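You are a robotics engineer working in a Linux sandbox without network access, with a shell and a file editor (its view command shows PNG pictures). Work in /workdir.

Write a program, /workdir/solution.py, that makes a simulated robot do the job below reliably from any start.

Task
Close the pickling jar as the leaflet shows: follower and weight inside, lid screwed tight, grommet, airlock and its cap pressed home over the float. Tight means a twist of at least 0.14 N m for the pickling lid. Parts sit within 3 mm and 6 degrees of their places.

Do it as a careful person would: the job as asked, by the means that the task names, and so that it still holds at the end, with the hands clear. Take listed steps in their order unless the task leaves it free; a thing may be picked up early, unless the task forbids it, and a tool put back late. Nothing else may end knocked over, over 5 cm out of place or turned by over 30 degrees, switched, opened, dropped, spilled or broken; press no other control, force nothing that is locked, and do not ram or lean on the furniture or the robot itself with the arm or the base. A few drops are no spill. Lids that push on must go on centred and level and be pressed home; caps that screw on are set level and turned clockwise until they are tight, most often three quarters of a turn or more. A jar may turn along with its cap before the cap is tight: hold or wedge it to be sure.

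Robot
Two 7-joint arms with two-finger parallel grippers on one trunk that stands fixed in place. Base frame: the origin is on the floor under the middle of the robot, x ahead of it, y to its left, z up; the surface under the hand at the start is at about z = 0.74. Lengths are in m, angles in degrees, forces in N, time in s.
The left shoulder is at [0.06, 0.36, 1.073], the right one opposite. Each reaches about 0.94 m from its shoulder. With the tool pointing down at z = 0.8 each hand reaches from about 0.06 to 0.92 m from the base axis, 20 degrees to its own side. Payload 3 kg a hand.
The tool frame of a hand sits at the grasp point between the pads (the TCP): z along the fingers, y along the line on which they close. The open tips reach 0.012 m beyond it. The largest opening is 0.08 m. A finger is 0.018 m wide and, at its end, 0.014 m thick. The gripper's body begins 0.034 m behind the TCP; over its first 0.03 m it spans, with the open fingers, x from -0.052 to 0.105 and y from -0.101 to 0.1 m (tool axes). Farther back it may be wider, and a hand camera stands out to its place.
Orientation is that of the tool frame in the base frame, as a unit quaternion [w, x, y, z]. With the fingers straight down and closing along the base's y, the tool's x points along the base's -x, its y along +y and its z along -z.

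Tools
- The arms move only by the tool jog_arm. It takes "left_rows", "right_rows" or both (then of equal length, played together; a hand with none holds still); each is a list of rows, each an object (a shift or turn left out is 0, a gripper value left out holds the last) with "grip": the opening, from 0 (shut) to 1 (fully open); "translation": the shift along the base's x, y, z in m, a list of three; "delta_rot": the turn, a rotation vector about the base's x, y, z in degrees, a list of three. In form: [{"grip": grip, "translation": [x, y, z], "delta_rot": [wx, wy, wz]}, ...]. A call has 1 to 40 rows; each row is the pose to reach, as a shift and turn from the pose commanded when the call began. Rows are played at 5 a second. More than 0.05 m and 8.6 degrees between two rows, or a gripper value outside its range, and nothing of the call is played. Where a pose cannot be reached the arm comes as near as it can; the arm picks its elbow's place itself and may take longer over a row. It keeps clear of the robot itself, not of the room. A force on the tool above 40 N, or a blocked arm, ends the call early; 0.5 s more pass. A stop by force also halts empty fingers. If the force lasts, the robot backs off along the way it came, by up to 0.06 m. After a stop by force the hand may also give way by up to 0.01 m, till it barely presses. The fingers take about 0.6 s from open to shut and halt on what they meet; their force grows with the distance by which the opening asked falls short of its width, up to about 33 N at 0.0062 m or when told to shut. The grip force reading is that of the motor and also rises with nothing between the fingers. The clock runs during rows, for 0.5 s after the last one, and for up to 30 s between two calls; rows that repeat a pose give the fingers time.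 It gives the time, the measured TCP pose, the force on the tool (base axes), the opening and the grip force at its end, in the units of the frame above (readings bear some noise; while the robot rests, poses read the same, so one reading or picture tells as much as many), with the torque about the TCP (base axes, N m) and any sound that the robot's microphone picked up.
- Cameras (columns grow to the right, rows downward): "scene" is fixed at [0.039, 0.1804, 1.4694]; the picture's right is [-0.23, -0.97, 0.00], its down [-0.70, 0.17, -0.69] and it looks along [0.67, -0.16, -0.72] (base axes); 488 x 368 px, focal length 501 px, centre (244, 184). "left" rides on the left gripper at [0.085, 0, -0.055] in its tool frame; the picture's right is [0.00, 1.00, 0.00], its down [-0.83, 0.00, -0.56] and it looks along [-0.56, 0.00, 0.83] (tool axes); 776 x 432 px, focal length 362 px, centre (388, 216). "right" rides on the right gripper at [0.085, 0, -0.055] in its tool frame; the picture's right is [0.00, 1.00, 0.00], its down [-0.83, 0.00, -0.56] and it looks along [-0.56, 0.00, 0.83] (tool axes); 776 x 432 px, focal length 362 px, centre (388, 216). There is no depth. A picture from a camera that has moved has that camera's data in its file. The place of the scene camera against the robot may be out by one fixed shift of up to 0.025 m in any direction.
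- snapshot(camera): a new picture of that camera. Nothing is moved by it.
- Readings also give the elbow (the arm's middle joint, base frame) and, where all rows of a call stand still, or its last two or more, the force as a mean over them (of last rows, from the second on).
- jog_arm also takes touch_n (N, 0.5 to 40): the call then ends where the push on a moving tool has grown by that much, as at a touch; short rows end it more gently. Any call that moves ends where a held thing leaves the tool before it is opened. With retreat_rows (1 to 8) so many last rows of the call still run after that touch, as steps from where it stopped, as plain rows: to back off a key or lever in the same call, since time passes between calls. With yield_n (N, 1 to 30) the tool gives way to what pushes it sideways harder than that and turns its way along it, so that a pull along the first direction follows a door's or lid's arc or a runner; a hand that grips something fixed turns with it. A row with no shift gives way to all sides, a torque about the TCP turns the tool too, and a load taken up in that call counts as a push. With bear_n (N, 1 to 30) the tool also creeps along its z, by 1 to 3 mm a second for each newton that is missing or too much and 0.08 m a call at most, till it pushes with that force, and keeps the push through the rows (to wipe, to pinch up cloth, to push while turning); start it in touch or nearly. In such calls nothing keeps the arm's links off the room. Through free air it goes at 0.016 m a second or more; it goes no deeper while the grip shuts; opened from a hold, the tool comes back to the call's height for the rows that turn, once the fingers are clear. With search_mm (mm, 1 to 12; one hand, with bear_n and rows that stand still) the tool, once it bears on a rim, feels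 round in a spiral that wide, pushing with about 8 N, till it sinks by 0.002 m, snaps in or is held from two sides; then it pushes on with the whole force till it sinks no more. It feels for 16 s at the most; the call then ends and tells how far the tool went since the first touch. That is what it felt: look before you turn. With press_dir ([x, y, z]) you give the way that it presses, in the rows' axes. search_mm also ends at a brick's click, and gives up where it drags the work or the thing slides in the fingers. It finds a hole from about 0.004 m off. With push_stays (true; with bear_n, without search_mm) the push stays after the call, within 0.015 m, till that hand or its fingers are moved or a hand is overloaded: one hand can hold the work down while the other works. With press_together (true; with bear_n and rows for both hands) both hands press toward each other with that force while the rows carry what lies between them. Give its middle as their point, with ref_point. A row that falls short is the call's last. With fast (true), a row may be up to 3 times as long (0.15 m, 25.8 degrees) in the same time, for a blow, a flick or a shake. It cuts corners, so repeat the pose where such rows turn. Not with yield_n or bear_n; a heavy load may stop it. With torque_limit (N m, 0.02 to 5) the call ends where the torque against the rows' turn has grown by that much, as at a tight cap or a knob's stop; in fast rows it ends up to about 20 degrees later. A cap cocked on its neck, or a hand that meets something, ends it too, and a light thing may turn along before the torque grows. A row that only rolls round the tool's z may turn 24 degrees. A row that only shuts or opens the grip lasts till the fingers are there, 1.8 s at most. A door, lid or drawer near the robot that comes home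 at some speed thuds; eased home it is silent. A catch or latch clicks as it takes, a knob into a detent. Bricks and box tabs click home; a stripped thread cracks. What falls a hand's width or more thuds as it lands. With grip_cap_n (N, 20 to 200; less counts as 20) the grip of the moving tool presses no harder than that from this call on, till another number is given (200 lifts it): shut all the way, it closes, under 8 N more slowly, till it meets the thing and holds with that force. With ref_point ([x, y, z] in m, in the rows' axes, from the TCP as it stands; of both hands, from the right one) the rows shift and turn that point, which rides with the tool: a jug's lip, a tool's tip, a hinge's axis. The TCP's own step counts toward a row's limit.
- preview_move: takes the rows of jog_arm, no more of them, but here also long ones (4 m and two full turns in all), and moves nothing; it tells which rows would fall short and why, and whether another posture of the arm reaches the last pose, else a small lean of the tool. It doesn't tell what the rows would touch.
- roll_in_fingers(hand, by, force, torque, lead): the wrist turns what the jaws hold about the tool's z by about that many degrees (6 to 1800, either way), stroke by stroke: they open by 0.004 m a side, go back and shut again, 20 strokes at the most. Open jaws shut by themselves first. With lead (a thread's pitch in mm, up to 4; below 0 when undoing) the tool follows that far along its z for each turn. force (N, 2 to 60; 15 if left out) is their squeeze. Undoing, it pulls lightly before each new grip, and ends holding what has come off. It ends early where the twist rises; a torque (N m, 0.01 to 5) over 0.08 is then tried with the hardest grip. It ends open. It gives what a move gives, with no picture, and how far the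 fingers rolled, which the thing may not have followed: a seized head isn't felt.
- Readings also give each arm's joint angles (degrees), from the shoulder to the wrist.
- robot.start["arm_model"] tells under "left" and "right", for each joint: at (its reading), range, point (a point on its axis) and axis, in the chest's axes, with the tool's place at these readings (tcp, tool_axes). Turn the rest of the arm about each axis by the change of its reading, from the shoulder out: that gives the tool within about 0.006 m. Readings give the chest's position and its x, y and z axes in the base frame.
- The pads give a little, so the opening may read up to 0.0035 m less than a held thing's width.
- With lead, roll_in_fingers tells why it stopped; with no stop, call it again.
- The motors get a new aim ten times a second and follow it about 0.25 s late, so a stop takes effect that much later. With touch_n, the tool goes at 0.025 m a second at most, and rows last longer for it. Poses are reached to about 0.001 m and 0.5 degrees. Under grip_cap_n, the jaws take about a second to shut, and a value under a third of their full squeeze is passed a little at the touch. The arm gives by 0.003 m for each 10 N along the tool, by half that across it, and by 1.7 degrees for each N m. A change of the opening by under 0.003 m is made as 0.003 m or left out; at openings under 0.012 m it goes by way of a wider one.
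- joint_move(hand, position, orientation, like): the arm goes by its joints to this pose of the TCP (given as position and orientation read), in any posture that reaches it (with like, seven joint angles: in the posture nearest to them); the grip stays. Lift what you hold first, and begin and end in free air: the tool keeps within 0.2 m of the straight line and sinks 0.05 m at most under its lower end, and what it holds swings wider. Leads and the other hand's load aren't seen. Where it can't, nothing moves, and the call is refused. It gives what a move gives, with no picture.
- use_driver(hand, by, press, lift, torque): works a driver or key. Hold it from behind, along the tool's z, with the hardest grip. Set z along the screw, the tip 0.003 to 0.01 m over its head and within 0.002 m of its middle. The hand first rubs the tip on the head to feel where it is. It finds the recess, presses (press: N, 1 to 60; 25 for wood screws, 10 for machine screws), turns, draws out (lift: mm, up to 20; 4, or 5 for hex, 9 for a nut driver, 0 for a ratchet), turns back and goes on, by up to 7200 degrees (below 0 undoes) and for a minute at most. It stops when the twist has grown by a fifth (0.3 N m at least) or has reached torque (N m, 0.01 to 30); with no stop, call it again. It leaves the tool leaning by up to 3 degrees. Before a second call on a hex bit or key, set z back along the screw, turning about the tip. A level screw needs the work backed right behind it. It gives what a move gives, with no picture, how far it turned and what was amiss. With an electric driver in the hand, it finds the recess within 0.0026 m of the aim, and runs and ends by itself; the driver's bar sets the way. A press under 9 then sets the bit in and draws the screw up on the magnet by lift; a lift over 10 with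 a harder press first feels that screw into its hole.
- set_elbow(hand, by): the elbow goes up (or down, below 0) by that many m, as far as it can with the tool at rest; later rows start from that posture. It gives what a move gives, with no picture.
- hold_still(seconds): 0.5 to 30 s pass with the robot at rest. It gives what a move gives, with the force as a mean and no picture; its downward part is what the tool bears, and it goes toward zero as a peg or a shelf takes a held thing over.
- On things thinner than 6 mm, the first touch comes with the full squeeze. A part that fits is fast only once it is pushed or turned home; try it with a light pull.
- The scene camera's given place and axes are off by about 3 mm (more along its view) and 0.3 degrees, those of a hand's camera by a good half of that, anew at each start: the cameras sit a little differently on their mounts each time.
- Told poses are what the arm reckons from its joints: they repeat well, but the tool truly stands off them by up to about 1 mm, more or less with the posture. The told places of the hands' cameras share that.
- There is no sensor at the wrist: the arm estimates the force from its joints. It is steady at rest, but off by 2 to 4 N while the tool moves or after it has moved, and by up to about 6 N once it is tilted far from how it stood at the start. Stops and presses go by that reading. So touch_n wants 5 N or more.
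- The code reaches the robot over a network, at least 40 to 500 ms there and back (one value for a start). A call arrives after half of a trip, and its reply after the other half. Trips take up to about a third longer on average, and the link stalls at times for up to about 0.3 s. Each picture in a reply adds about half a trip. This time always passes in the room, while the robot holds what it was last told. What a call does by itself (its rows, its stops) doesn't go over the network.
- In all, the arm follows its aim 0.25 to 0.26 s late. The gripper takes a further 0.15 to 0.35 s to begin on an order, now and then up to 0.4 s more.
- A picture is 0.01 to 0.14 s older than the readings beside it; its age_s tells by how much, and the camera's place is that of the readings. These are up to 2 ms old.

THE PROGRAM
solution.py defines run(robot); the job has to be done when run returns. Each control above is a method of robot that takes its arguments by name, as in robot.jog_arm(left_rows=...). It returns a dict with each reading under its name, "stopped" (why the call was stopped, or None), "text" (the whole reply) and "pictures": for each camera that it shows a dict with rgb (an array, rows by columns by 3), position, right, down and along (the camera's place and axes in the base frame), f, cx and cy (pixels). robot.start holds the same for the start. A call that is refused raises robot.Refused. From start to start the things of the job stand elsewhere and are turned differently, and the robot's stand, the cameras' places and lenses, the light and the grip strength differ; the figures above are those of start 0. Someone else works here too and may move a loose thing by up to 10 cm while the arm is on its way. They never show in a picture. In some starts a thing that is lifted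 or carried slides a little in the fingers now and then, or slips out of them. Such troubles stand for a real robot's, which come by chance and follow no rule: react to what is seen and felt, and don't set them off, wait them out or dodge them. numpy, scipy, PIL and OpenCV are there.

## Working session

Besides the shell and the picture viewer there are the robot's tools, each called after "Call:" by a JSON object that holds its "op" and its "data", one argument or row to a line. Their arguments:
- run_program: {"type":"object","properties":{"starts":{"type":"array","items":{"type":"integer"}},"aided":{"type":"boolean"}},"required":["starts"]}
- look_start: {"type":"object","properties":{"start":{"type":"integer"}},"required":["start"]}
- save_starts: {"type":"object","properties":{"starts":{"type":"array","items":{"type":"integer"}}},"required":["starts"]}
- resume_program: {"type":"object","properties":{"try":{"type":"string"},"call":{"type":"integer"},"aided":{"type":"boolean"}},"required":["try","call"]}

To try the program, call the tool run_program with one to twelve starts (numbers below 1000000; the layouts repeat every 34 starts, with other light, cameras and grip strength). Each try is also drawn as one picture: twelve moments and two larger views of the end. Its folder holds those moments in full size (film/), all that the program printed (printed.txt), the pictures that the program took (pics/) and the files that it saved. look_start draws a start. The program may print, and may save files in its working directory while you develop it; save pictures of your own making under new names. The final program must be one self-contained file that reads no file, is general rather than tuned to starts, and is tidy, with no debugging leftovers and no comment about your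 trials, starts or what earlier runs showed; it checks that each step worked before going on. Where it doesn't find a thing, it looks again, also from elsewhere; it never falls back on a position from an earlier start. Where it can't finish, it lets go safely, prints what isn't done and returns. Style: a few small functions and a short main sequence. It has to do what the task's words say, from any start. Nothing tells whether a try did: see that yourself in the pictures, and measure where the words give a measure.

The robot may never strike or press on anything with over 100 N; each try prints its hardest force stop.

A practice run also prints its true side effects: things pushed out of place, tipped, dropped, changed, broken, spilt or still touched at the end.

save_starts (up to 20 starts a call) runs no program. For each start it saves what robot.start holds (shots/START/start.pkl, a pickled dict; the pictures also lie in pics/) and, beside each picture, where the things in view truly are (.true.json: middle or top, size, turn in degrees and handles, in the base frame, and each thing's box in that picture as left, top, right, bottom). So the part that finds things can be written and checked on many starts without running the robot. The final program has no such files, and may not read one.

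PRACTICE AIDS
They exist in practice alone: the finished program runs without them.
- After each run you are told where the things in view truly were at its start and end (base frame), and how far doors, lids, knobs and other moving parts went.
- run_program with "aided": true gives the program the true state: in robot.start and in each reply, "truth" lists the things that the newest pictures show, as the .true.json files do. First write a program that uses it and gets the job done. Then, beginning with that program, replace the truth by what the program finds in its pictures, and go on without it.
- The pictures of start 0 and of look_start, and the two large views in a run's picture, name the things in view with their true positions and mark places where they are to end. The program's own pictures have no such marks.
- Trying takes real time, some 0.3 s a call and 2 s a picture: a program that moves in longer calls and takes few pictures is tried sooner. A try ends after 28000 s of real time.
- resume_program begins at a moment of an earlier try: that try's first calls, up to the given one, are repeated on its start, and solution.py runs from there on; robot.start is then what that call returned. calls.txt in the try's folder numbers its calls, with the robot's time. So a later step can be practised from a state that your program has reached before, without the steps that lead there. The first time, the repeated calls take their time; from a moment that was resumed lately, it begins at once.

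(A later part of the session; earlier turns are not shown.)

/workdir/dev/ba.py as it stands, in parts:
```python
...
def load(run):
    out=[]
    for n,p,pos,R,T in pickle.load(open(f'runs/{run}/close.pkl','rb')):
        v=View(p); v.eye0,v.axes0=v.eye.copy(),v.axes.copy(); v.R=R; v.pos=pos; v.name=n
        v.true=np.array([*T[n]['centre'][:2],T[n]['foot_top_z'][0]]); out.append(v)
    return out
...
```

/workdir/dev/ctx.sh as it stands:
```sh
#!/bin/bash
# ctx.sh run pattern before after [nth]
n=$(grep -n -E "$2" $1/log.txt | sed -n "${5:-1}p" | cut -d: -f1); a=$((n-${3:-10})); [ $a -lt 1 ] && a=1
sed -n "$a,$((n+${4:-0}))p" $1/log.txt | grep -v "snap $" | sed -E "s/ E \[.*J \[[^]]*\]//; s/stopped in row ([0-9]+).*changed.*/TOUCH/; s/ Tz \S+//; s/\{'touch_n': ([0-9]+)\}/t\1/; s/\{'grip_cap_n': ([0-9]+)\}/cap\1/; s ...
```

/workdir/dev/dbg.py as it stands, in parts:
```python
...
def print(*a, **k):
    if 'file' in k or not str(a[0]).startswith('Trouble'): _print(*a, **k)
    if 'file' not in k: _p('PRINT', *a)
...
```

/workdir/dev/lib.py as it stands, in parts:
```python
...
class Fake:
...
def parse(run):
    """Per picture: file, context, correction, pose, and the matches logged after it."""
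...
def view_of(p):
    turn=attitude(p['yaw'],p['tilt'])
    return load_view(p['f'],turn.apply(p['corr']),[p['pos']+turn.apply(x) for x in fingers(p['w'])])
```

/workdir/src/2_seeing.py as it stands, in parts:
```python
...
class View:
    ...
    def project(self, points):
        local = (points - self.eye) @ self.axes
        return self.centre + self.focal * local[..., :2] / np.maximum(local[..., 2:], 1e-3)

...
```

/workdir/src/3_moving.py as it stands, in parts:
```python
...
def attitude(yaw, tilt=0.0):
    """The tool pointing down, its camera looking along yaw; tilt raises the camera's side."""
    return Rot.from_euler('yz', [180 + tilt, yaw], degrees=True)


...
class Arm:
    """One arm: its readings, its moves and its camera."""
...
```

```bash
cd /workdir && W=260 dev/ctx.sh runs/040_start33 "TROUBLE feel_in" 32 2 1; sed -n 632,682p runs/040_start33/log.txt | grep -v "snap $" | sed -E "s/ E \[.*J \[[^]]*\]//" | cut -c1-230
```

```text
#380 900.4 r [0.7201, -0.0938, 0.7985] yaw -68.4 tilt 9.8,-0.0 F [0.7, 2.2, -1.7] w 0.0353 g 0.1 
>> put_on grommet
>> take grommet gap 17 right yaw -59 tilt 0
#381 902.9 r [0.7201, -0.0942, 1.0306] yaw -68.4 tilt 9.7,-0.1 F [0.7, 2.4, 0.9] w 0.0353 g 0.0 
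#382 904.4 r [0.6642, -0.1168, 1.0937] yaw -68.4 tilt 9.8,-0.0 F [-0.5, 0.6, -0.4] w 0.0353 g 0.0 
#383 906.3 r [0.5702, -0.1551, 1.0931] yaw -59.2 tilt 0.1,0.2 F [-1.0, 0.5, -0.6] w 0.0353 g 0.1 SWING
#384 908.5 r [0.7197, -0.0952, 1.0297] yaw -59.2 tilt 0.1,-0.1 F [-0.9, 0.3, -1.1] w 0.0422 g 0.1 
#385 918.2 r [0.7202, -0.0946, 0.8095] yaw -59.3 tilt 0.1,-0.1 F [-1.2, 1.1, -0.4] w 0.0422 g 0.0 t15
 match grommet x1 s12 [ 0.7186 -0.0937 0.74 ] d [-1.4 1.3 0. ] clar 0.86 col 0.79 | err [-2.4 3.3 0. ] tilt 180
#388 922.5 r [0.7191, -0.0943, 0.7717] yaw -58.9 tilt -0.2,-0.4 F [0.4, 1.5, 0.0] w 0.0422 g 0.1 t7
#389 923.8 r [0.7187, -0.0929, 0.7657] yaw -58.9 tilt -0.1,0.2 F [0.8, 0.3, -1.5] w 0.0422 g 0.1 t7
#390 924.8 r [0.7185, -0.0942, 0.7618] yaw -59.3 tilt 0.3,0.1 F [0.7, 1.7, -0.9] w 0.0422 g 0.2 t7
#391 925.8 r [0.718, -0.0942, 0.759] yaw -58.9 tilt -0.2,0.1 F [-0.4, -0.7, -0.3] w 0.0422 g 0.0 t7
#392 928.3 r [0.7181, -0.0941, 0.7592] yaw -58.9 tilt -0.3,-0.3 F [0.1, -0.7, 1.1] w 0.0217 g 2.1 cap20
#393 929.5 r [0.7179, -0.0939, 0.7741] yaw -58.9 tilt -0.1,0.2 F [-0.3, -0.1, -1.7] w 0.0217 g 2.4 
>> line_up grommet
#394 932.1 r [0.7178, -0.094, 1.0297] yaw -58.9 tilt -0.2,0.1 F [0.7, -0.8, -1.3] w 0.0217 g 2.8 
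#395 937.8 r [0.7226, 0.0473, 1.0296] yaw 119.7 tilt 0.0,0.0 F [0.6, 0.4, -1.2] w 0.0217 g 2.5 
#396 942.1 r [0.7233, 0.0463, 0.9424] yaw 119.3 tilt 0.0,0.0 F [-0.7, 0.0, -0.2] w 0.0217 g 2.8 t15
 match jar+lid@127 x1 s12 [0.7346 0.0236 0.74 ] d [-0.4 -1.4 0. ] clar 0.86 col 0.06 | err [-0.4 -0.4 0. ] tilt 0
 match jar+grommet@141 x1 s12 [0.7346 0.0234 0.74 ] d [-0.4 -1.6 0. ] clar 0.60 col 0.06 | err [-0.4 -0.6 0. ] tilt 0
 match jar+grommet@144 x1 s12 [0.7346 0.0236 0.74 ] d [-0.4 -1.4 0. ] clar 0.64 col 0.06 | err [-0.4 -0.4 0. ] tilt 0
 match jar+grommet@147 x1 s12 [0.7346 0.0236 0.74 ] d [-0.4 -1.4 0. ] clar 0.61 col 0.06 | err [-0.4 -0.4 0. ] tilt 0
 match grommet x1 s0 [0.7223 0.0472 0.9226] d [ 1.3 -0.3 -1. ] lean -4.6 clar 0.58 col 0.84 | err [ 1.7 -4.4 -0.5] tilt 180
 match grommet x1 s6 [0.7209 0.0494 0.921 ] d [ 3.9 -0.2 -2.6] lean -6.2 clar 0.61 col 0.86 | err [ 0.4 -2.5 -2.1] tilt 180
 match lid x1 s4 [0.7346 0.0237 0.867 ] d [-0. 0.1 0. ] clar 0.85 col 0.88 | err [-0.4 -0.3 0. ] tilt 0
>> feel_in
#399 947.9 r [0.7343, 0.0244, 0.9249] yaw 119.4 tilt 4.3,-0.3 F [-0.2, 3.1, 0.6] w 0.0217 g 2.7 t7
#400 949.1 r [0.7345, 0.0241, 0.9174] yaw 119.4 tilt 5.0,0.1 F [0.4, 0.8, -0.6] w 0.0229 g 6.9 t7
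#401 950.2 r [0.7348, 0.0245, 0.9153] yaw 119.4 tilt 4.4,0.2 F [0.1, 0.0, -0.7] w 0.0229 g 37.4 t7 stopped in row 1 (right hand): the held thing left the tool; the commanded pose is now the measured one
!! TROUBLE feel_in the grommet slipped out of the fingers
PRINT Trouble with the grommet: the grommet slipped out of the fingers
>> recover
>> find_on_jar grommet
#429 1013.0 l [0.7585, 0.0134, 1.0299] yaw -26.1 tilt 0.1,-0.0 F [0.7, -1.0, -1.2] Tz -0.09 w 0.08 g 0.1 
#430 1017.3 l [0.7587, 0.0137, 0.9421] yaw -26.6 tilt 0.1,-0.0 F [-0.5, -1.5, 0.8] Tz -0.14 w 0.08 g 0.1 {'touch_n': 15}
     match jar+lid@127 x1 s12 [0.7351 0.0247 0.74  ] d [-0.9 -0.1  0. ] lean 0.0 clar 0.53 col 0.20 | truth err [0.1 0.7 0. ] tilt 0
     match jar+grommet@141 x1 s12 [0.7344 0.0267 0.74  ] d [-1.6  1.9  0. ] lean 0.0 clar 0.58 col 0.19 | truth err [-0.6  2.7  0. ] tilt 0
     match jar+grommet@144 x1 s12 [0.7327 0.0277 0.74  ] d [-3.4  2.9  0. ] lean 0.0 clar 0.57 col 0.19 | truth err [-2.3  3.7  0. ] tilt 0
     match jar+grommet@147 x1 s12 [0.7352 0.0248 0.74  ] d [-0.9  0.   0. ] lean 0.0 clar 0.49 col 0.20 | truth err [0.2 0.8 0. ] tilt 0
#433 1023.1 l [0.7228, 0.0044, 0.942] yaw -116.4 tilt -0.3,0.1 F [0.4, -1.7, 0.0] Tz -0.06 w 0.08 g 0.0 
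     match jar+lid@127 x1 s12 [0.735  0.0247 0.74  ] d [ 0.6 -2.   0. ] lean 0.0 clar 0.42 col 0.23 | truth err [0.  0.7 0. ] tilt 0
     match jar+grommet@141 x1 s12 [0.7328 0.0268 0.74  ] d [-1.7  0.   0. ] lean 0.0 clar 0.53 col 0.23 | truth err [-2.2  2.8  0. ] tilt 0
     match jar+grommet@144 x1 s12 [0.7338 0.0286 0.74  ] d [-0.6  1.9  0. ] lean 0.0 clar 0.56 col 0.23 | truth err [-1.2  4.6  0. ] tilt 0
     match jar+grommet@147 x1 s12 [0.7325 0.0257 0.74  ] d [-2.  -1.1  0. ] lean 0.0 clar 0.47 col 0.23 | truth err [-2.5  1.7  0. ] tilt 0
     match grommet x2 s7 [0.7334 0.0276 0.8825] d [-0.5 -1.  -2.5] lean 0.0 clar 0.95 col 0.95 | truth err [ 0.4  0.6 -6.5] tilt 180
>> press grommet
#436 1028.1 l [0.734, 0.0279, 0.9419] yaw -116.2 tilt -0.0,-0.4 F [-0.1, -1.8, 0.0] Tz -0.15 w 0.0 g 25.2 
#437 1029.1 l [0.7329, 0.0275, 0.9385] yaw -116.1 tilt 0.2,0.3 F [-0.1, -1.4, 0.5] Tz -0.22 w 0.0 g 25.5 {'touch_n': 15}
#438 1030.3 l [0.7334, 0.0279, 0.9288] yaw -116.1 tilt -0.3,0.1 F [-0.5, -2.3, 1.4] Tz -0.09 w 0.0 g 25.4 {'touch_n': 7}
#439 1031.7 l [0.734, 0.0273, 0.9232] yaw -116.1 tilt 0.2,-0.1 F [-0.1, -1.9, 0.0] Tz -0.15 w 0.0 g 25.1 {'touch_n': 7}
#440 1032.7 l [0.7327, 0.0283, 0.919] yaw -116.1 tilt -0.1,0.4 F [-0.2, -1.5, 0.2] Tz -0.22 w 0.0 g 25.1 {'touch_n': 7}
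#441 1033.7 l [0.733, 0.0274, 0.9189] yaw -116.1 tilt 0.2,-0.1 F [-2.0, 0.2, 5.4] Tz -0.21 w 0.0 g 25.2 {'touch_n': 7}
#442 1035.2 l [0.7334, 0.027, 0.9191] yaw -116.1 tilt 0.2,-0.1 F [-0.3, -2.2, 0.9] Tz -0.17 w 0.0 g 25.3 {'touch_n': 6} stopped in row 4 (left hand): the force on the tool changed by as much as was asked; the commanded pose now li
#443 1037.1 l [0.7336, 0.0271, 0.9191] yaw -116.1 tilt 0.1,-0.1 F [-0.2, -2.4, 0.8] Tz -0.17 w 0.0 g 25.2 
#444 1038.9 l [0.7335, 0.0271, 0.9191] yaw -116.1 tilt 0.2,-0.1 F [-0.2, -2.4, 0.6] Tz -0.17 w 0.0 g 25.0 
#445 1040.7 l [0.7334, 0.0271, 0.9191] yaw -116.1 tilt 0.1,-0.1 F [0.0, -2.4, 0.4] Tz -0.19 w 0.0 g 25.5 
#446 1042.5 l [0.7334, 0.0271, 0.9191] yaw -116.1 tilt 0.1,-0.1 F [0.3, -2.9, 0.5] Tz -0.17 w 0.0 g 25.1 
#447 1044.3 l [0.7333, 0.0272, 0.9191] yaw -116.1 tilt 0.1,-0.1 F [0.3, -3.2, 0.7] Tz -0.18 w 0.0 g 25.3 
#448 1046.2 l [0.7333, 0.0272, 0.9191] yaw -116.1 tilt 0.1,-0.1 F [0.3, -2.9, 0.7] Tz -0.17 w 0.0 g 25.1 
#449 1048.0 l [0.7332, 0.0272, 0.9191] yaw -116.1 tilt 0.2,-0.1 F [0.7, -2.4, 0.6] Tz -0.14 w 0.0 g 25.6 
#450 1049.8 l [0.7332, 0.0272, 0.9191] yaw -116.1 tilt 0.2,-0.1 F [-0.2, -1.9, 0.6] Tz -0.09 w 0.0 g 25.3 
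#451 1051.6 l [0.733, 0.0272, 0.9191] yaw -116.1 tilt 0.1,-0.1 F [-0.6, -2.2, 0.2] Tz -0.19 w 0.0 g 25.0 
#452 1053.4 l [0.733, 0.0272, 0.9191] yaw -116.1 tilt 0.1,-0.1 F [-0.1, -2.0, 0.6] Tz -0.17 w 0.0 g 24.9 
#453 1055.2 l [0.7328, 0.0271, 0.9541] yaw -116.1 tilt 0.2,-0.1 F [-0.4, -1.7, -0.5] Tz -0.1 w 0.0 g 25.1 
>> find_on_jar grommet
#454 1058.5 l [0.757, 0.0174, 0.9534] yaw -26.1 tilt -0.3,0.1 F [-0.7, -1.2, -1.1] Tz -0.07 w 0.0797 g 0.0 
#455 1059.9 l [0.7553, 0.018, 0.942] yaw -26.3 tilt 0.1,0.2 F [0.0, -1.8, -0.4] Tz -0.08 w 0.0797 g 0.1 {'touch_n': 15}
     match jar+lid@127 x1 s12 [0.7351 0.0244 0.74  ] d [ 1.2 -4.2  0. ] lean 0.0 clar 0.54 col 0.21 | truth err [0.1 0.4 0. ] tilt 0
     match jar+grommet@141 x1 s12 [0.7343 0.0264 0.74  ] d [ 0.5 -2.2  0. ] lean 0.0 clar 0.58 col 0.21 | truth err [-0.7  2.4  0. ] tilt 0
     match jar+grommet@144 x1 s12 [0.7326 0.0275 0.74  ] d [-1.2 -1.1  0. ] lean 0.0 clar 0.55 col 0.21 | truth err [-2.4  3.5  0. ] tilt 0
     match jar+grommet@147 x1 s12 [0.7351 0.0246 0.74  ] d [ 1.3 -4.   0. ] lean 0.0 clar 0.57 col 0.21 | truth err [0.1 0.6 0. ] tilt 0
#458 1065.5 l [0.7242, 0.0041, 0.9422] yaw -116.5 tilt 0.1,0.1 F [0.2, -1.5, -0.2] Tz -0.09 w 0.0797 g 0.1 
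     match jar+lid@127 x1 s12 [0.7352 0.0246 0.74  ] d [ 0.9 -1.9  0. ] lean 0.0 clar 0.42 col 0.23 | truth err [0.2 0.6 0. ] tilt 0
     match jar+grommet@141 x1 s12 [0.7335 0.0262 0.74  ] d [-0.8 -0.2  0. ] lean 0.0 clar 0.56 col 0.23 | truth err [-1.5  2.2  0. ] tilt 0
     match jar+grommet@144 x1 s12 [0.7343 0.028  0.74  ] d [0.  1.6 0. ] lean 0.0 clar 0.59 col 0.23 | truth err [-0.7  4.   0. ] tilt 0
     match jar+grommet@147 x1 s12 [0.7331 0.0253 0.74  ] d [-1.2 -1.1  0. ] lean 0.0 clar 0.47 col 0.23 | truth err [-1.9  1.3  0. ] tilt 0
     match grommet x2 s7 [0.7337 0.027  0.882 ] d [-0.6 -1.1 -3. ] lean 0.0 clar 0.96 col 0.96 | truth err [-0.3 -0.  -7. ] tilt 180
>> press grommet
#461 1070.4 l [0.7339, 0.027, 0.9424] yaw -116.7 tilt -0.4,-0.1 F [-0.8, -1.6, -0.4] Tz -0.06 w 0.0 g 27.5 
```

```bash
cd /workdir && sed -n 1,36p runs/040_start29/log.txt | grep -E "match jar|^#" | cut -c1-260; ls runs/040_start29/pics | head -30; cat dev/truth.py | head -30; ls dev
```

```text
#1 1.0 l [0.5454, 0.1948, 1.1] yaw -0.1 tilt -0.1,0.1 F [0.0, 0.0, 0.0] Tz -0.01 w 0.0799 g 0.0 E [0.1, 0.34, 1.4] J [11, -7, 7, 123, 1, 65, 18] {'grip_cap_n': 200}
#2 2.7 l [0.5447, 0.195, 1.1353] yaw -0.1 tilt -0.1,0.1 F [-1.3, -0.6, 0.7] Tz -0.15 w 0.0799 g 0.1 E [0.09, 0.34, 1.4] J [11, -8, 7, 119, 1, 70, 18] 
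#3 5.1 r [0.2498, -0.4206, 1.3026] yaw -0.0 tilt -0.2,-0.1 F [-0.1, -0.3, 1.5] Tz 0.04 w 0.0799 g 0.0 E [-0.16, -0.29, 1.31] J [-17, -59, 0, 130, 0, 108, -17] SWING
#4 6.2 l [0.5451, 0.195, 1.135] yaw -0.1 tilt -0.1,0.1 F [-1.5, -0.2, 1.1] Tz -0.14 w 0.0799 g 0.1 E [0.09, 0.34, 1.4] J [11, -8, 7, 119, 1, 70, 18] {'grip_cap_n': 200}
#5 8.0 l [0.3999, 0.0204, 1.2004] yaw -15.1 tilt 9.7,-0.0 F [-0.1, 1.0, 0.9] Tz -0.08 w 0.0799 g 0.0 E [0.08, 0.34, 1.4] J [44, -9, -1, 108, 4, 89, 28] SWING
#7 snap 
#8 12.1 l [0.4201, 0.0401, 1.2005] yaw -90.2 tilt 22.0,0.1 F [-2.3, -1.3, -0.3] Tz -0.28 w 0.0799 g 0.1 E [0.1, 0.31, 1.39] J [38, -4, 10, 103, -14, 97, -42] SWING
#10 snap 
#11 15.9 l [0.6407, 0.0201, 1.169] yaw -90.0 tilt 21.7,0.0 F [-2.1, 0.1, 0.4] Tz -0.2 w 0.0799 g 0.1 E [0.25, 0.2, 1.28] J [48, 36, -20, 54, -7, 103, -61] SWING
#13 snap 
#14 19.7 l [0.6199, 0.1505, 1.1697] yaw -140.0 tilt 14.9,0.1 F [-1.1, 0.6, 0.2] Tz -0.18 w 0.0799 g 0.1 E [0.14, 0.32, 1.39] J [34, 2, -10, 104, -14, 68, -111] SWING
#16 snap 
     match jar x4 s35 [ 0.6981 -0.1174  0.74  ] d [-6.9  4.6  0. ] lean 0.0 clar 0.45 col 0.65 | truth err [ 1.1 -1.4  0. ] tilt 0
     match jar+follower@108 x4 s35 [ 0.6981 -0.1173  0.74  ] d [-6.9  4.7  0. ] lean 0.0 clar 0.40 col 0.65 | truth err [ 1.1 -1.3  0. ] tilt 0
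     match jar+follower@111 x4 s35 [ 0.6979 -0.1171  0.74  ] d [-7.1  4.9  0. ] lean 0.0 clar 0.38 col 0.65 | truth err [ 0.9 -1.1  0. ] tilt 0
     match jar+follower@114 x4 s35 [ 0.6979 -0.1171  0.74  ] d [-7.1  4.9  0. ] lean 0.0 clar 0.37 col 0.65 | truth err [ 0.9 -1.1  0. ] tilt 0
#17 46.1 l [0.5538, 0.1179, 1.0926] yaw 144.8 tilt 38.3,-0.0 F [-0.7, 1.9, 2.3] Tz -0.26 w 0.0799 g 0.1 E [0.11, 0.42, 1.39] J [73, -18, -49, 144, -22, 11, -175] SWING
000_left.json
000_left.png
000_right.json
000_right.png
000_scene.json
000_scene.png
008_left.json
008_left.png
012_left.json
012_left.png
015_left.json
015_left.png
019_left.json
019_left.png
026_left.json
026_left.png
045_left.json
045_left.png
048_left.json
048_left.png
052_left.json
052_left.png
056_left.json
056_left.png
060_left.json
060_left.png
063_left.json
063_left.png
067_left.json
067_left.png
import json, glob, pickle, numpy as np
NAMES = dict(jar='pickling jar', follower='pickle follower', weight='pickling weight', lid='pickling lid', grommet='rubber grommet', airlock='airlock', float='airlock float', cap='airlock cap', block='drying block', leaflet='pickling jar leaflet')
def layout(s):
    T = {}
    for f in glob.glob(f'/workdir/shots/{s % 34}/pics/*.true.json'):
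        for t in json.load(open(f))['things']:
            for k, n in NAMES.items():
                if t['name'] == n: T[k] = t
    return T
__pycache__
ba.py
ba2.py
base.py
brief.sh
close.py
col.py
ctx.sh
d1.py
d2.py
dbg.py
draw.py
dz.py
e1.py
e2.py
e3.py
e4.py
ed.py
hand.py
lib.py
m1.py
m2.py
m3.py
mkx.sh
mlib.py
mont.py
motion.py
mstat.py
oval.py
p20.py
plan.py
reach.py
rz.py
sheet.py
sol.py
stat.py
study.py
sum.sh
sv.py
t_base.py
t_jar.py
t_leaf.py
t_spot.py
t_stack.py
t_stack2.py
t_table.py
t_wb.py
tab.py
truth.py
vision.py
x1.py
x2.py
x20.py
x21.py
zoom.py
```

```bash
cd /workdir && sed -n 421,463p runs/040_start33/log.txt | grep -v "snap $" | sed -E "s/ E \[.*J \[[^]]*\]//" | cut -c1-230;  sed -n 464,550p runs/040_start33/log.txt | grep -E "grommet|^>>" | cut -c1-200
```

```text
>> take grommet gap 6 right yaw 128 tilt 12
#281 637.3 l [0.6766, -0.0324, 1.0304] yaw -120.5 tilt 0.0,0.2 F [1.0, -2.2, -0.6] Tz -0.08 w 0.08 g 0.1 
#282 638.7 l [0.6264, -0.0006, 1.0933] yaw -120.4 tilt 0.1,-0.2 F [0.8, -1.0, -0.7] Tz -0.09 w 0.08 g 0.1 
#283 642.1 l [0.2491, 0.42, 1.3032] yaw -0.1 tilt -0.0,-0.2 F [1.2, -0.7, 0.2] Tz -0.12 w 0.08 g 0.2 SWING
#284 645.8 r [0.579, -0.1765, 1.0928] yaw 127.4 tilt 12.0,0.1 F [2.5, 1.0, -0.2] Tz 0.03 w 0.08 g 0.0 SWING
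#285 648.1 r [0.7636, -0.1094, 1.03] yaw 127.7 tilt 11.8,0.1 F [0.3, 2.5, -1.1] Tz 0.11 w 0.0418 g 0.0 
#286 657.7 r [0.7644, -0.1095, 0.8113] yaw 127.5 tilt 12.2,0.0 F [1.2, 1.6, -1.9] Tz 0.2 w 0.0418 g 0.0 {'touch_n': 15}
     match grommet x1 s12 [ 0.7634 -0.1098  0.74  ] d [-1.6  0.2  0. ] lean 0.0 clar 1.59 col 0.86 | truth err [-0.6  0.2  0. ] tilt 0
#289 662.1 r [0.7634, -0.1091, 0.773] yaw 127.3 tilt 12.2,-0.0 F [0.5, 2.3, -2.1] Tz 0.21 w 0.0418 g 0.1 {'touch_n': 7}
#290 663.4 r [0.763, -0.1087, 0.7676] yaw 127.9 tilt 11.8,0.0 F [-0.3, 0.9, 0.1] Tz 0.24 w 0.0418 g 0.0 {'touch_n': 7}
#291 664.5 r [0.7629, -0.1098, 0.7634] yaw 127.3 tilt 12.2,-0.0 F [1.2, 0.4, 0.3] Tz 0.14 w 0.0418 g 0.1 {'touch_n': 7}
#292 665.5 r [0.7624, -0.1085, 0.7601] yaw 127.3 tilt 12.2,-0.0 F [-0.1, 0.3, -0.8] Tz 0.11 w 0.0418 g 0.0 {'touch_n': 7}
#293 667.6 r [0.7629, -0.109, 0.7605] yaw 127.5 tilt 11.8,-0.0 F [-2.7, 0.8, -1.0] Tz 0.05 w 0.0232 g 2.9 {'grip_cap_n': 20}
#294 668.8 r [0.763, -0.1089, 0.776] yaw 127.5 tilt 11.9,-0.1 F [0.3, 1.5, -4.2] Tz -0.01 w 0.0232 g 2.0 
>> set_down
#295 672.1 r [0.7636, -0.1085, 1.0294] yaw 127.4 tilt 11.8,0.1 F [1.8, 0.9, -0.7] Tz 0.09 w 0.0232 g 2.5 
#296 673.7 r [0.7071, -0.1285, 1.093] yaw 127.4 tilt 11.9,-0.1 F [0.7, 0.8, 1.9] Tz 0.11 w 0.0232 g 2.1 
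#297 679.1 r [0.5799, -0.1789, 1.0928] yaw -79.6 tilt 11.9,-0.1 F [-1.3, -0.3, -0.1] Tz -0.03 w 0.0232 g 1.6 SWING
#298 681.6 r [0.7797, -0.1122, 1.0307] yaw -80.1 tilt 12.1,0.1 F [-0.2, 0.0, -1.2] Tz -0.04 w 0.0232 g 1.6 
#299 691.6 r [0.7803, -0.1108, 0.7997] yaw -80.2 tilt 12.0,0.2 F [-1.3, 0.2, -1.1] Tz -0.04 w 0.0226 g 0.1 {'touch_n': 15} heard: thud
     match grommet x1 s0 [ 0.7789 -0.107   0.7837] d [-2.8 -0.9  4.5] lean 10.1 clar 0.25 col 0.00 | truth err [-30.9  -1.6  43.5] tilt 180
     match grommet x1 s6 [ 0.7806 -0.1133  0.7836] d [ 3.6 -0.3  4.4] lean 8.7 clar 0.27 col 0.00 | truth err [-29.2  -7.6  43.5] tilt 180
>> feel_in
#302 696.3 r [0.7802, -0.1109, 0.7756] yaw -79.6 tilt 11.8,-0.3 F [-0.4, 1.9, -0.2] Tz 0.0 w 0.0226 g 0.2 {'touch_n': 7}
#303 697.6 r [0.7803, -0.1107, 0.7704] yaw -79.7 tilt 12.0,0.2 F [0.0, 1.5, 0.9] Tz 0.11 w 0.0226 g 0.5 {'touch_n': 7}
#304 698.7 r [0.7804, -0.1106, 0.768] yaw -80.0 tilt 12.1,0.2 F [-0.5, 2.1, 3.4] Tz 0.04 w 0.0226 g 0.9 {'touch_n': 7}
#305 700.1 r [0.7808, -0.1104, 0.7681] yaw -80.0 tilt 12.0,0.3 F [0.7, 0.5, 2.8] Tz -0.07 w 0.0229 g 1.7 {'touch_n': 7} stopped in row 1 (right hand): the force on the tool changed by as much as was asked; the commanded pose now l
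#306 717.3 r [0.7814, -0.1079, 0.7651] yaw -75.8 tilt 12.2,2.0 F [2.7, 3.7, 6.3] Tz 0.05 w 0.0232 g 1.6 {'bear_n': 8, 'search_mm': 3} the right tool went since the first touch: [0.0006, 0.0023, -0.0027]
#307 720.3 r [0.7819, -0.1077, 0.7682] yaw -75.7 tilt 12.1,2.5 F [2.5, 1.1, 0.9] Tz 0.08 w 0.0375 g 0.0 {'grip_cap_n': 200}
#308 722.2 r [0.7802, -0.1102, 0.7955] yaw -76.3 tilt 11.7,-1.1 F [1.4, 1.8, 0.9] Tz 0.09 w 0.0378 g 0.1 
>> put_on grommet
>> take grommet gap 15 right yaw -80 tilt 0
#309 724.6 r [0.7801, -0.1109, 1.0301] yaw -76.4 tilt 12.0,-0.1 F [0.4, 0.1, 1.1] Tz 0.02 w 0.0378 g 0.1 
#310 726.2 r [0.7227, -0.1302, 1.0936] yaw -76.3 tilt 12.1,-0.0 F [0.5, 0.9, 1.0] Tz 0.05 w 0.0378 g 0.1 
#311 728.3 r [0.5797, -0.1799, 1.0931] yaw -79.7 tilt -0.0,0.2 F [-0.4, 0.7, 0.5] Tz 0.07 w 0.0378 g 0.0 SWING
#312 730.7 r [0.7799, -0.11, 1.0311] yaw -80.2 tilt 0.0,-0.3 F [-0.6, 0.3, 2.2] Tz -0.04 w 0.0418 g 0.1 
#313 740.5 r [0.7801, -0.1102, 0.8085] yaw -79.7 tilt 0.2,0.1 F [-0.8, -0.4, 0.0] Tz 0.21 w 0.0418 g 0.0 {'touch_n': 15}
     match grommet x1 s12 [ 0.7873 -0.1137  0.74  ] d [ 7.3 -3.7  0. ] lean 0.0 clar 0.13 col 0.00 | truth err [-24.7  -9.7   0. ] tilt 180
!! TROUBLE take the grommet is not where it was
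PRINT Trouble with the grommet: the grommet is not where it was
>> recover
     spot grommet x4 [ 0.81  -0.101]
     match grommet x4 s12 [ 0.8109 -0.1019  0.74  ] d [ 0.9 -0.9  0. ] lean 0.0 clar 0.76 col 0.61 | truth err [-1.1  2.1  0. ] tilt 180
     match jar+grommet@141 x4 s35 [ 0.6909 -0.0112  0.74  ] d [ 12.9 -12.2   0. ] lean 0.0 clar 0.52 col 0.35 | truth err [ 1.9 -0.2  0. ] tilt 0
     match jar+grommet@144 x4 s35 [ 0.6906 -0.011   0.74  ] d [ 12.6 -12.    0. ] lean 0.0 clar 0.52 col 0.35 | truth err [1.6 0.  0. ] tilt 0
     match jar+grommet@147 x4 s35 [ 0.6909 -0.0112  0.74  ] d [ 12.9 -12.2   0. ] lean 0.0 clar 0.51 col 0.35 | truth err [ 1.9 -0.2  0. ] tilt 0
>> take jar gap 52 left yaw -31 tilt 0
     match jar+grommet@141 x1 s12 [ 0.6896 -0.0107  0.74  ] d [-1.2  0.6  0. ] lean 0.0 clar 0.46 col 0.28 | truth err [0.6 0.3 0. ] tilt 0
     match jar+grommet@144 x1 s12 [ 0.6894 -0.0107  0.74  ] d [-1.4  0.7  0. ] lean 0.0 clar 0.44 col 0.27 | truth err [0.4 0.3 0. ] tilt 0
     match jar+grommet@147 x1 s12 [ 0.6893 -0.0107  0.74  ] d [-1.5  0.7  0. ] lean 0.0 clar 0.48 col 0.27 | truth err [0.3 0.3 0. ] tilt 0
>> set_down
>> feel_in
>> take grommet gap 15 right yaw 127 tilt 20
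     match grommet x1 s12 [ 0.8132 -0.1066  0.74  ] d [ 2.3 -4.7  0. ] lean 0.0 clar 1.06 col 0.73 | truth err [ 1.2 -2.6  0. ] tilt 180
>> set_down
     match grommet x1 s0 [ 0.7184 -0.0931  0.7757] d [-2.9 -0.5 -3.2] lean 10.4 clar 0.76 col 0.90 | truth err [-1.   1.3 -3.4] tilt 180
     match grommet x1 s6 [ 0.7189 -0.0941  0.7744] d [-1.8 -0.4 -4.5] lean 9.3 clar 0.78 col 0.91 | truth err [-0.5  0.5 -4.7] tilt 180
>> feel_in
>> put_on grommet
```

```bash
cd /workdir && cat dev/mont.py | head -20; python3 - <<'P'
import cv2, numpy as np
fs=['012','015','019','048','052','056']
ims=[cv2.imread(f'/workdir/runs/040_start29/pics/{f}_left.png') for f in fs]
cv2.imwrite('/workdir/v/a.png', np.vstack([np.hstack([ims[i],ims[i+3]]) for i in range(3)]))
P
```

```text
import sys, cv2, numpy as np
# usage: mont.py out cols scale files...
out, cols, sc = sys.argv[1], int(sys.argv[2]), float(sys.argv[3])
ims=[]
for f in sys.argv[4:]:
    im=cv2.imread(f)
    if im.shape[1]==776: im=im[::-1,::-1][:,138:638]
    im=cv2.resize(im,(int(500*sc),int(432*sc)),interpolation=cv2.INTER_CUBIC if sc>1 else cv2.INTER_AREA).copy()
    cv2.putText(im,f.split('/')[-1][:-4],(3,im.shape[0]-5),0,0.5,(0,255,255),1); ims.append(im)
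while len(ims)%cols: ims.append(ims[0]*0)
cv2.imwrite(out,np.vstack([np.hstack(ims[i:i+cols]) for i in range(0,len(ims),cols)]))
```

View /workdir/v/a.png

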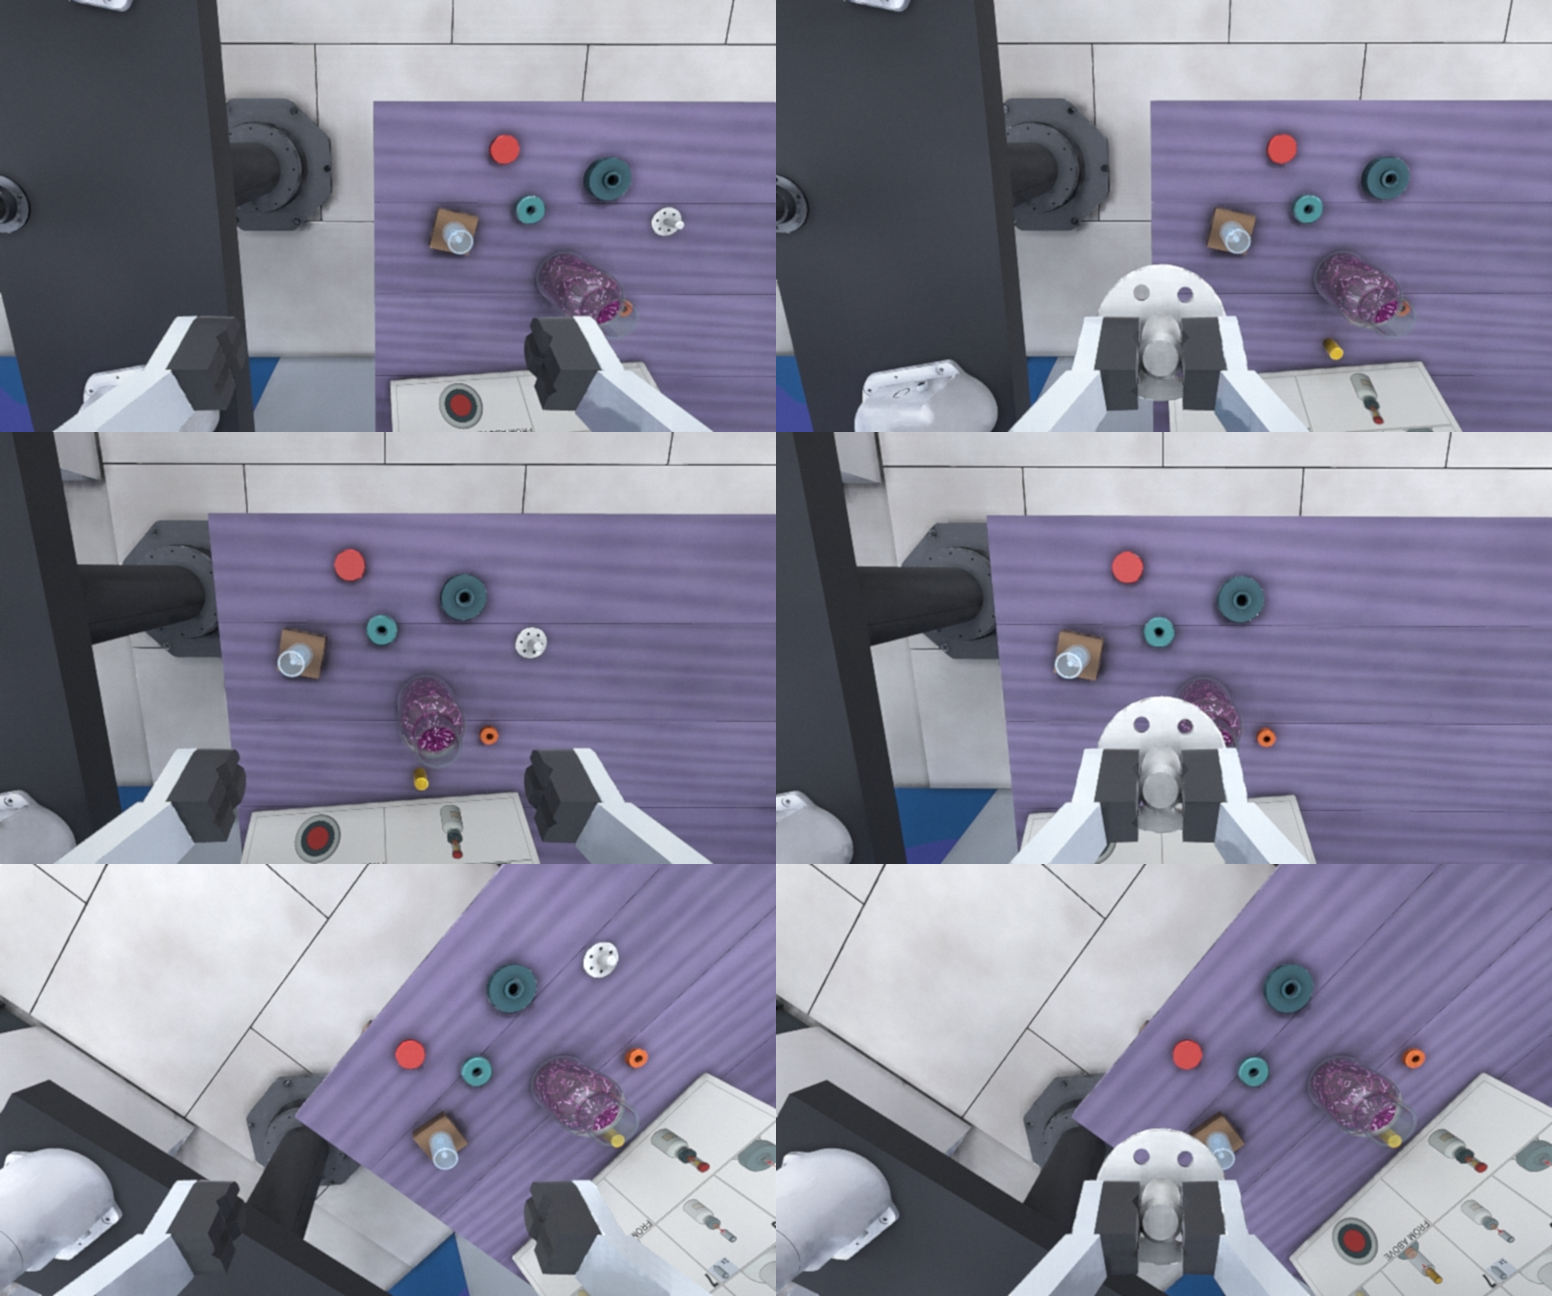

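```bash
cd /workdir && python3 - <<'P'
import pickle, numpy as np
s=pickle.load(open('shots/3/start.pkl','rb'))
for side in ('left','right'):
    m=s['arm_model'][side]
    for k,v in m.items(): print(side,k,np.round(v,3).tolist())
print(s.keys())
print(s.get('truth',[None])[:2])
P
sed -n 1,40p dev/reach.py; cat dev/x21.py | head -40; python3 -c "
import json; d=json.load(open('/workdir/shots/3/pics/000_scene.true.json')); print(json.dumps(d)[:1500])"
```

```text
left at [9.62, -10.95, 6.17, 125.61, 1.3, 65.29, 15.13]
left range [[-164.0, 164.0], [-99.0, 99.0], [-164.0, 164.0], [6.0, 174.0], [-164.0, 164.0], [-33.0, 179.0], [-209.0, 119.0]]
left point [[0.06, 0.36, 0.0], [0.06, 0.36, 0.0], [0.001, 0.37, 0.31], [0.079, 0.348, 0.326], [0.448, 0.246, 0.24], [0.448, 0.246, 0.24], [0.533, 0.223, 0.133]]
left axis [[0.0, 0.0, -1.0], [0.167, 0.986, 0.0], [0.187, -0.032, -0.982], [0.27, 0.963, 0.02], [-0.877, 0.237, 0.418], [0.261, 0.965, -0.0], [0.0, 0.0, 1.0]]
import pickle, json, numpy as np
for s in range(34):
    T={}
    for c in ['scene','left','right']:
        for t in json.load(open(f'shots/{s}/pics/000_{c}.true.json'))['things']:
            T.setdefault(t['name'],t)
    out=[]
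    for n,t in T.items():
        if n in('pickling jar leaflet','drying block'): continue
        p=np.array(t['centre'][:2]); dl=np.linalg.norm(p-[.06,.36]); dr=np.linalg.norm(p-[.06,-.36])
        if n=='pickling jar' or dl>0.77: out.append('%s L%.3f R%.3f'%(n.split()[-1],dl,dr))
    print(s,' | '.join(out))

def run(robot):
    b = Bench(robot); L, R = b.arms
    def show(arm, tag):
        o = robot.hold_still(seconds=0.5)
        e = np.array(o[arm.side + '_elbow']); m = arm.joints(arm.pos, arm.turn.apply(UP))[1]
        _p('   ELBOW', tag, arm.side, np.round(e, 3), 'model', np.round(m, 3), 'off', round(np.linalg.norm(e - m), 3), np.round(o[arm.side + '_joint angles']))
    def swing(arm, pos, yaw, tilt):
        bearing = arm.bearing(pos); s0 = np.sign(robot.start['arm_model'][arm.side]['axis'][0][2])
        try:
            r = arm.ask('joint_move', hand=arm.side, position=list(pos), orientation=list(np.roll(attitude(yaw, tilt).as_quat(), 1)), like=[s0 * bearing, 0, 0, 110, 0, 70, arm.sense * (yaw - bearing)])
        except Trouble as t:
            _p('REFUSED', t)
        show(arm, 'swing')
    home = lambda arm: arm.shoulder + [0.19, 0.06 * np.sign(arm.shoulder[1]), 0.23]
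    for cycle in range(2):
        swing(R, home(R), 0, 0)
        for st in STATIONS[0] + STATIONS[1]:
            if cycle: swing(L, *st)
            else: L.go(*st); show(L, 'station')
        swing(L, home(L), 0, 0)
        swing(R, [0.415, 0.067, 1.09], 50, 0)
        R.go([0.38, 0.063, 1.09], 140, 0); show(R, 'jar')
        swing(R, [0.70, -0.1, 1.09], -60, 0)
        swing(R, [0.70, -0.1, 1.09], 190, 0)
        swing(R, [0.86, -0.045, 1.09], 20, 30)
        swing(R, [0.86, -0.045, 1.03], 20, 30)
        swing(R, [0.45, 0.15, 1.09], 140, 25)
        R.go([0.38, 0.063, 1.09], 140, 0); show(R, 'jar')
        swing(R, [0.38, 0.063, 1.09], 140, 0)
{"time_s": 0.0, "things": [{"name": "pickling jar", "centre": [0.641, 0.03, 0.81], "size": [0.084, 0.084, 0.14], "yaw": -138.0, "tilt": 0, "foot_top_z": [0.74, 0.88], "box": [197, 197, 232, 253]}, {"name": "pickle follower", "centre": [0.494, 0.02, 0.755], "size": [0.044, 0.044, 0.03], "yaw": -140.0, "tilt": 0, "foot_top_z": [0.74, 0.77], "box": [240, 195, 256, 209]}, {"name": "pickling weight", "centre": [0.361, 0.055, 0.749], "size": [0.042, 0.04, 0.018], "yaw": -77.0, "tilt": 0, "foot_top_z": [0.74, 0.758], "box": [278, 171, 294, 185]}, {"name": "airlock float", "centre": [0.644, -0.061, 0.755], "size": [0.02, 0.02, 0.03], "yaw": -52.0, "tilt": 0, "foot_top_z": [0.74, 0.77], "box": [183, 214, 192, 227]}, {"name": "pickling lid", "centre": [0.842, 0.063, 0.751], "size": [0.062, 0.062, 0.022], "yaw": -98.0, "tilt": 0, "foot_top_z": [0.74, 0.762], "box": [157, 288, 185, 315]}, {"name": "rubber grommet", "centre": [0.699, 0.119, 0.749], "size": [0.026, 0.026, 0.018], "yaw": 172.0, "tilt": 0, "foot_top_z": [0.74, 0.758], "box": [223, 265, 234, 276]}, {"name": "airlock", "centre": [0.437, -0.088, 0.777], "size": [0.034, 0.034, 0.066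], "yaw": -176.0, "tilt": 0, "foot_top_z": [0.744, 0.81], "box": [223, 152, 235, 173]}, {"name": "airlock cap", "centre": [0.344, -0.016, 0.746], "size": [0.041, 0.041, 0.012], "yaw": 33.0, "tilt": 0, "foot_top_z": [0.74, 0.752], "box": [262, 158, 276, 171]}, {"name": "pickling jar leaflet", "centre": [0.627, -0.297, 0.873], "size": [0.42, 0.193, 0.26Traceback (most recent call last):
  File "<stdin>", line 5, in <module>
    return _wrapfunc(a, 'round', decimals=decimals, out=out)
    return _wrapit(obj, method, *args, **kwds)
    result = getattr(arr, method)(*args, **kwds)
numpy._core._exceptions._UFuncOutputCastingError: Cannot cast ufunc 'multiply' output from dtype('float64') to dtype('bool') with casting rule 'same_kind'
```

```bash
cd /workdir && cat > dev/ik.py <<'P'
from lib import *
from scipy.optimize import least_squares
s=pickle.load(open('/workdir/shots/3/start.pkl','rb')); m=s['arm_model']['left']
at=np.array(m['at']); P=np.array(m['point']); A=np.array(m['axis']); rng=np.array(m['range']); chest=np.array(s['chest position'])
R0=Rot.from_quat(np.roll(s['left_orientation'],-1)); tcp=np.array(m['tcp'])
def fk(q):
    p=tcp.copy(); R=R0
    for i in range(6,-1,-1):
        r=Rot.from_rotvec(A[i]/np.linalg.norm(A[i])*np.radians(q[i]-at[i])); p=P[i]+r.apply(p-P[i]); R=r*R
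    return p+chest,R
def ik(pos,turn,q0):
    def f(q):
        p,R=fk(q); return np.r_[(p-pos)*1000,(R*turn.inv()).as_rotvec(degrees=True),0.01*q[2],0.001*(q-q0)]
    r=least_squares(f,np.clip(q0,rng[:,0]+6,rng[:,1]-6),bounds=(rng[:,0]+5,rng[:,1]-5)); return r.x,np.abs(r.fun[:6]).max()
if __name__=='__main__':
    arm=Arm(Fake(3),'left'); print(arm.rolls, arm.sense, arm.pan)
    for tilt in (62,-25):
      for z in (0.77,1.03):
        for rad in (0.4,0.55,0.7):
            out=[]
            for roll in (-180,-135,-90,-45,0,45,90):
                pos=arm.shoulder*[1,1,0]+[rad,0,z]
                q,e=ik(pos,attitude(roll,tilt),np.array([0,20,0,100,0,70,arm.sense*roll]))
                out.append(('ok ' if e<0.5 else 'NO ')+'%4d %4d %4d %4d'%tuple(q[[2,4,5,6]]))
            print(tilt,z,rad,' | '.join(out))
P
cd dev && python3 ik.py
```

```text
[-189.   99.] 1.0 -1.0
62 0.77 0.4 NO  -43   20  -27  -84 | ok    0 -115   60   -3 | ok    0  -63   67  -13 | ok    0  -27   83  -12 | ok    0    0   91    0 | ok    0   27   83   12 | ok    0   63   67   13
62 0.77 0.55 NO  -60    1  -27  -91 | ok    0 -114   53  -17 | ok    0  -62   72  -27 | ok    0  -29   99  -23 | ok    0    0  118    0 | ok    0   29   99   23 | ok    0   62   72   27
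62 0.77 0.7 NO    0    0  -27 -179 | ok    0 -107   46  -34 | ok    0  -60   79  -45 | NO  -37    0   99  -44 | NO    0    0  100    0 | NO   37    0   99   44 | ok    0   60   79   45
62 1.03 0.4 NO   27  -68  -27 -119 | ok    0  -89   49  -52 | ok    0  -54   85  -40 | ok    0  -27  108  -24 | ok    0    0  118    0 | ok    0   27  108   24 | ok    0   54   85   40
62 1.03 0.55 NO   -1    0  -27 -179 | ok    0  -93   45  -52 | ok    0  -57   84  -47 | ok    0  -32  118  -33 | ok    0    0  139    0 | ok    0   32  118   33 | ok    0   57   84   47
62 1.03 0.7 NO    0    0  -27 -179 | ok    0  -88   43  -61 | ok    0  -58   89  -59 | NO  -52   -1  115  -61 | NO    0    0  116    0 | NO   53    0  115   61 | ok    0   58   89   59
-25 0.77 0.4 ok    0    0   44 -180 | ok    0   25   39 -161 | ok    0   60   28 -150 | ok    0  108   17 -148 | ok  -19  158    9 -148 | ok    0   64  -25    3 | ok  -47   -8   14  113
-25 0.77 0.55 ok    0    0   60 -180 | ok    0   19   53 -154 | ok    0   44   36 -132 | ok    0   78   16 -117 | ok    0    0  -16    0 | ok  -13  -70   11  113 | ok  -28  -15   28  113
-25 0.77 0.7 ok    0    0   89 -180 | ok    0   16   75 -146 | ok    0   32   50 -117 | ok    0   47   23  -87 | ok    0    0    1    0 | ok    0  -47   23   87 | ok   -7  -25   48  113
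-25 1.03 0.4 ok    0    0   81 -180 | ok    0   15   76 -148 | ok    0   28   60 -115 | ok    0   31   37  -72 | ok    0    0   21    0 | ok    0  -31   37   72 | ok    4  -26   60  113
-25 1.03 0.55 ok    0    0   89 -180 | ok    0   15   81 -145 | ok    0   28   61 -111 | ok    0   31   36  -71 | ok    0    0   19    0 | ok    0  -31   36   71 | ok    0  -28   61  111
-25 1.03 0.7 NO    0    0  114 -179 | ok    0   15  100 -139 | ok    0   26   71 -105 | ok    0   27   43  -65 | ok    0    0   27    0 | ok    0  -26   43   65 | ok    0  -26   71  105
```

```bash
cd /workdir && cat > dev/crop.py <<'P'
import sys, cv2, numpy as np
from lib import *
def crop(p, point, half=70, scale=3):
    v=view_of(p); u=np.int32(v.project(np.array(point,float))); im=cv2.imread(p['f'])
    im=cv2.copyMakeBorder(im,200,200,200,200,cv2.BORDER_CONSTANT)[u[1]+200-half:u[1]+200+half,u[0]+200-half:u[0]+200+half]
    return cv2.resize(im,None,fx=scale,fy=scale,interpolation=cv2.INTER_CUBIC)
P
cd dev && python3 - <<'P'
from crop import *
out=[]
for run,name in (('039_start24','lid'),('040_start33','grommet')):
    ps=parse('/workdir/runs/'+run)
    sel=[p for p in ps if p['ctx'].startswith('take '+name)]
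    print([(p['f'][-14:],p['ctx']) for p in sel])
    for p in ([sel[0],sel[-1]] if name=='lid' else [sel[0],sel[-2]]):
        out.append(crop(p,p['pos']-[0,0,0.06],110,2))
cv2.imwrite('/workdir/v/a.png',np.vstack([np.hstack(out[:2]),np.hstack(out[2:])]))
P
```

```text
[('/191_right.png', 'take lid gap 39 right yaw 44 tilt 0'), ('s/223_left.png', 'take lid gap 49 left yaw -45 tilt 0'), ('s/254_left.png', 'take lid gap 49 left yaw -45 tilt 0'), ('s/307_left.png', 'take lid gap 43 left yaw -62 tilt 0'), ('s/361_left.png', 'take lid gap 42 left yaw -62 tilt 0')]
[('/065_right.png', 'take grommet gap 7 right yaw -79 tilt 12'), ('/331_right.png', 'take grommet gap 6 right yaw 128 tilt 12'), ('/360_right.png', 'take grommet gap 15 right yaw -80 tilt 0'), ('/407_right.png', 'take grommet gap 15 right yaw 127 tilt 20'), ('/435_right.png', 'take grommet gap 17 right yaw -59 tilt 0')]
```

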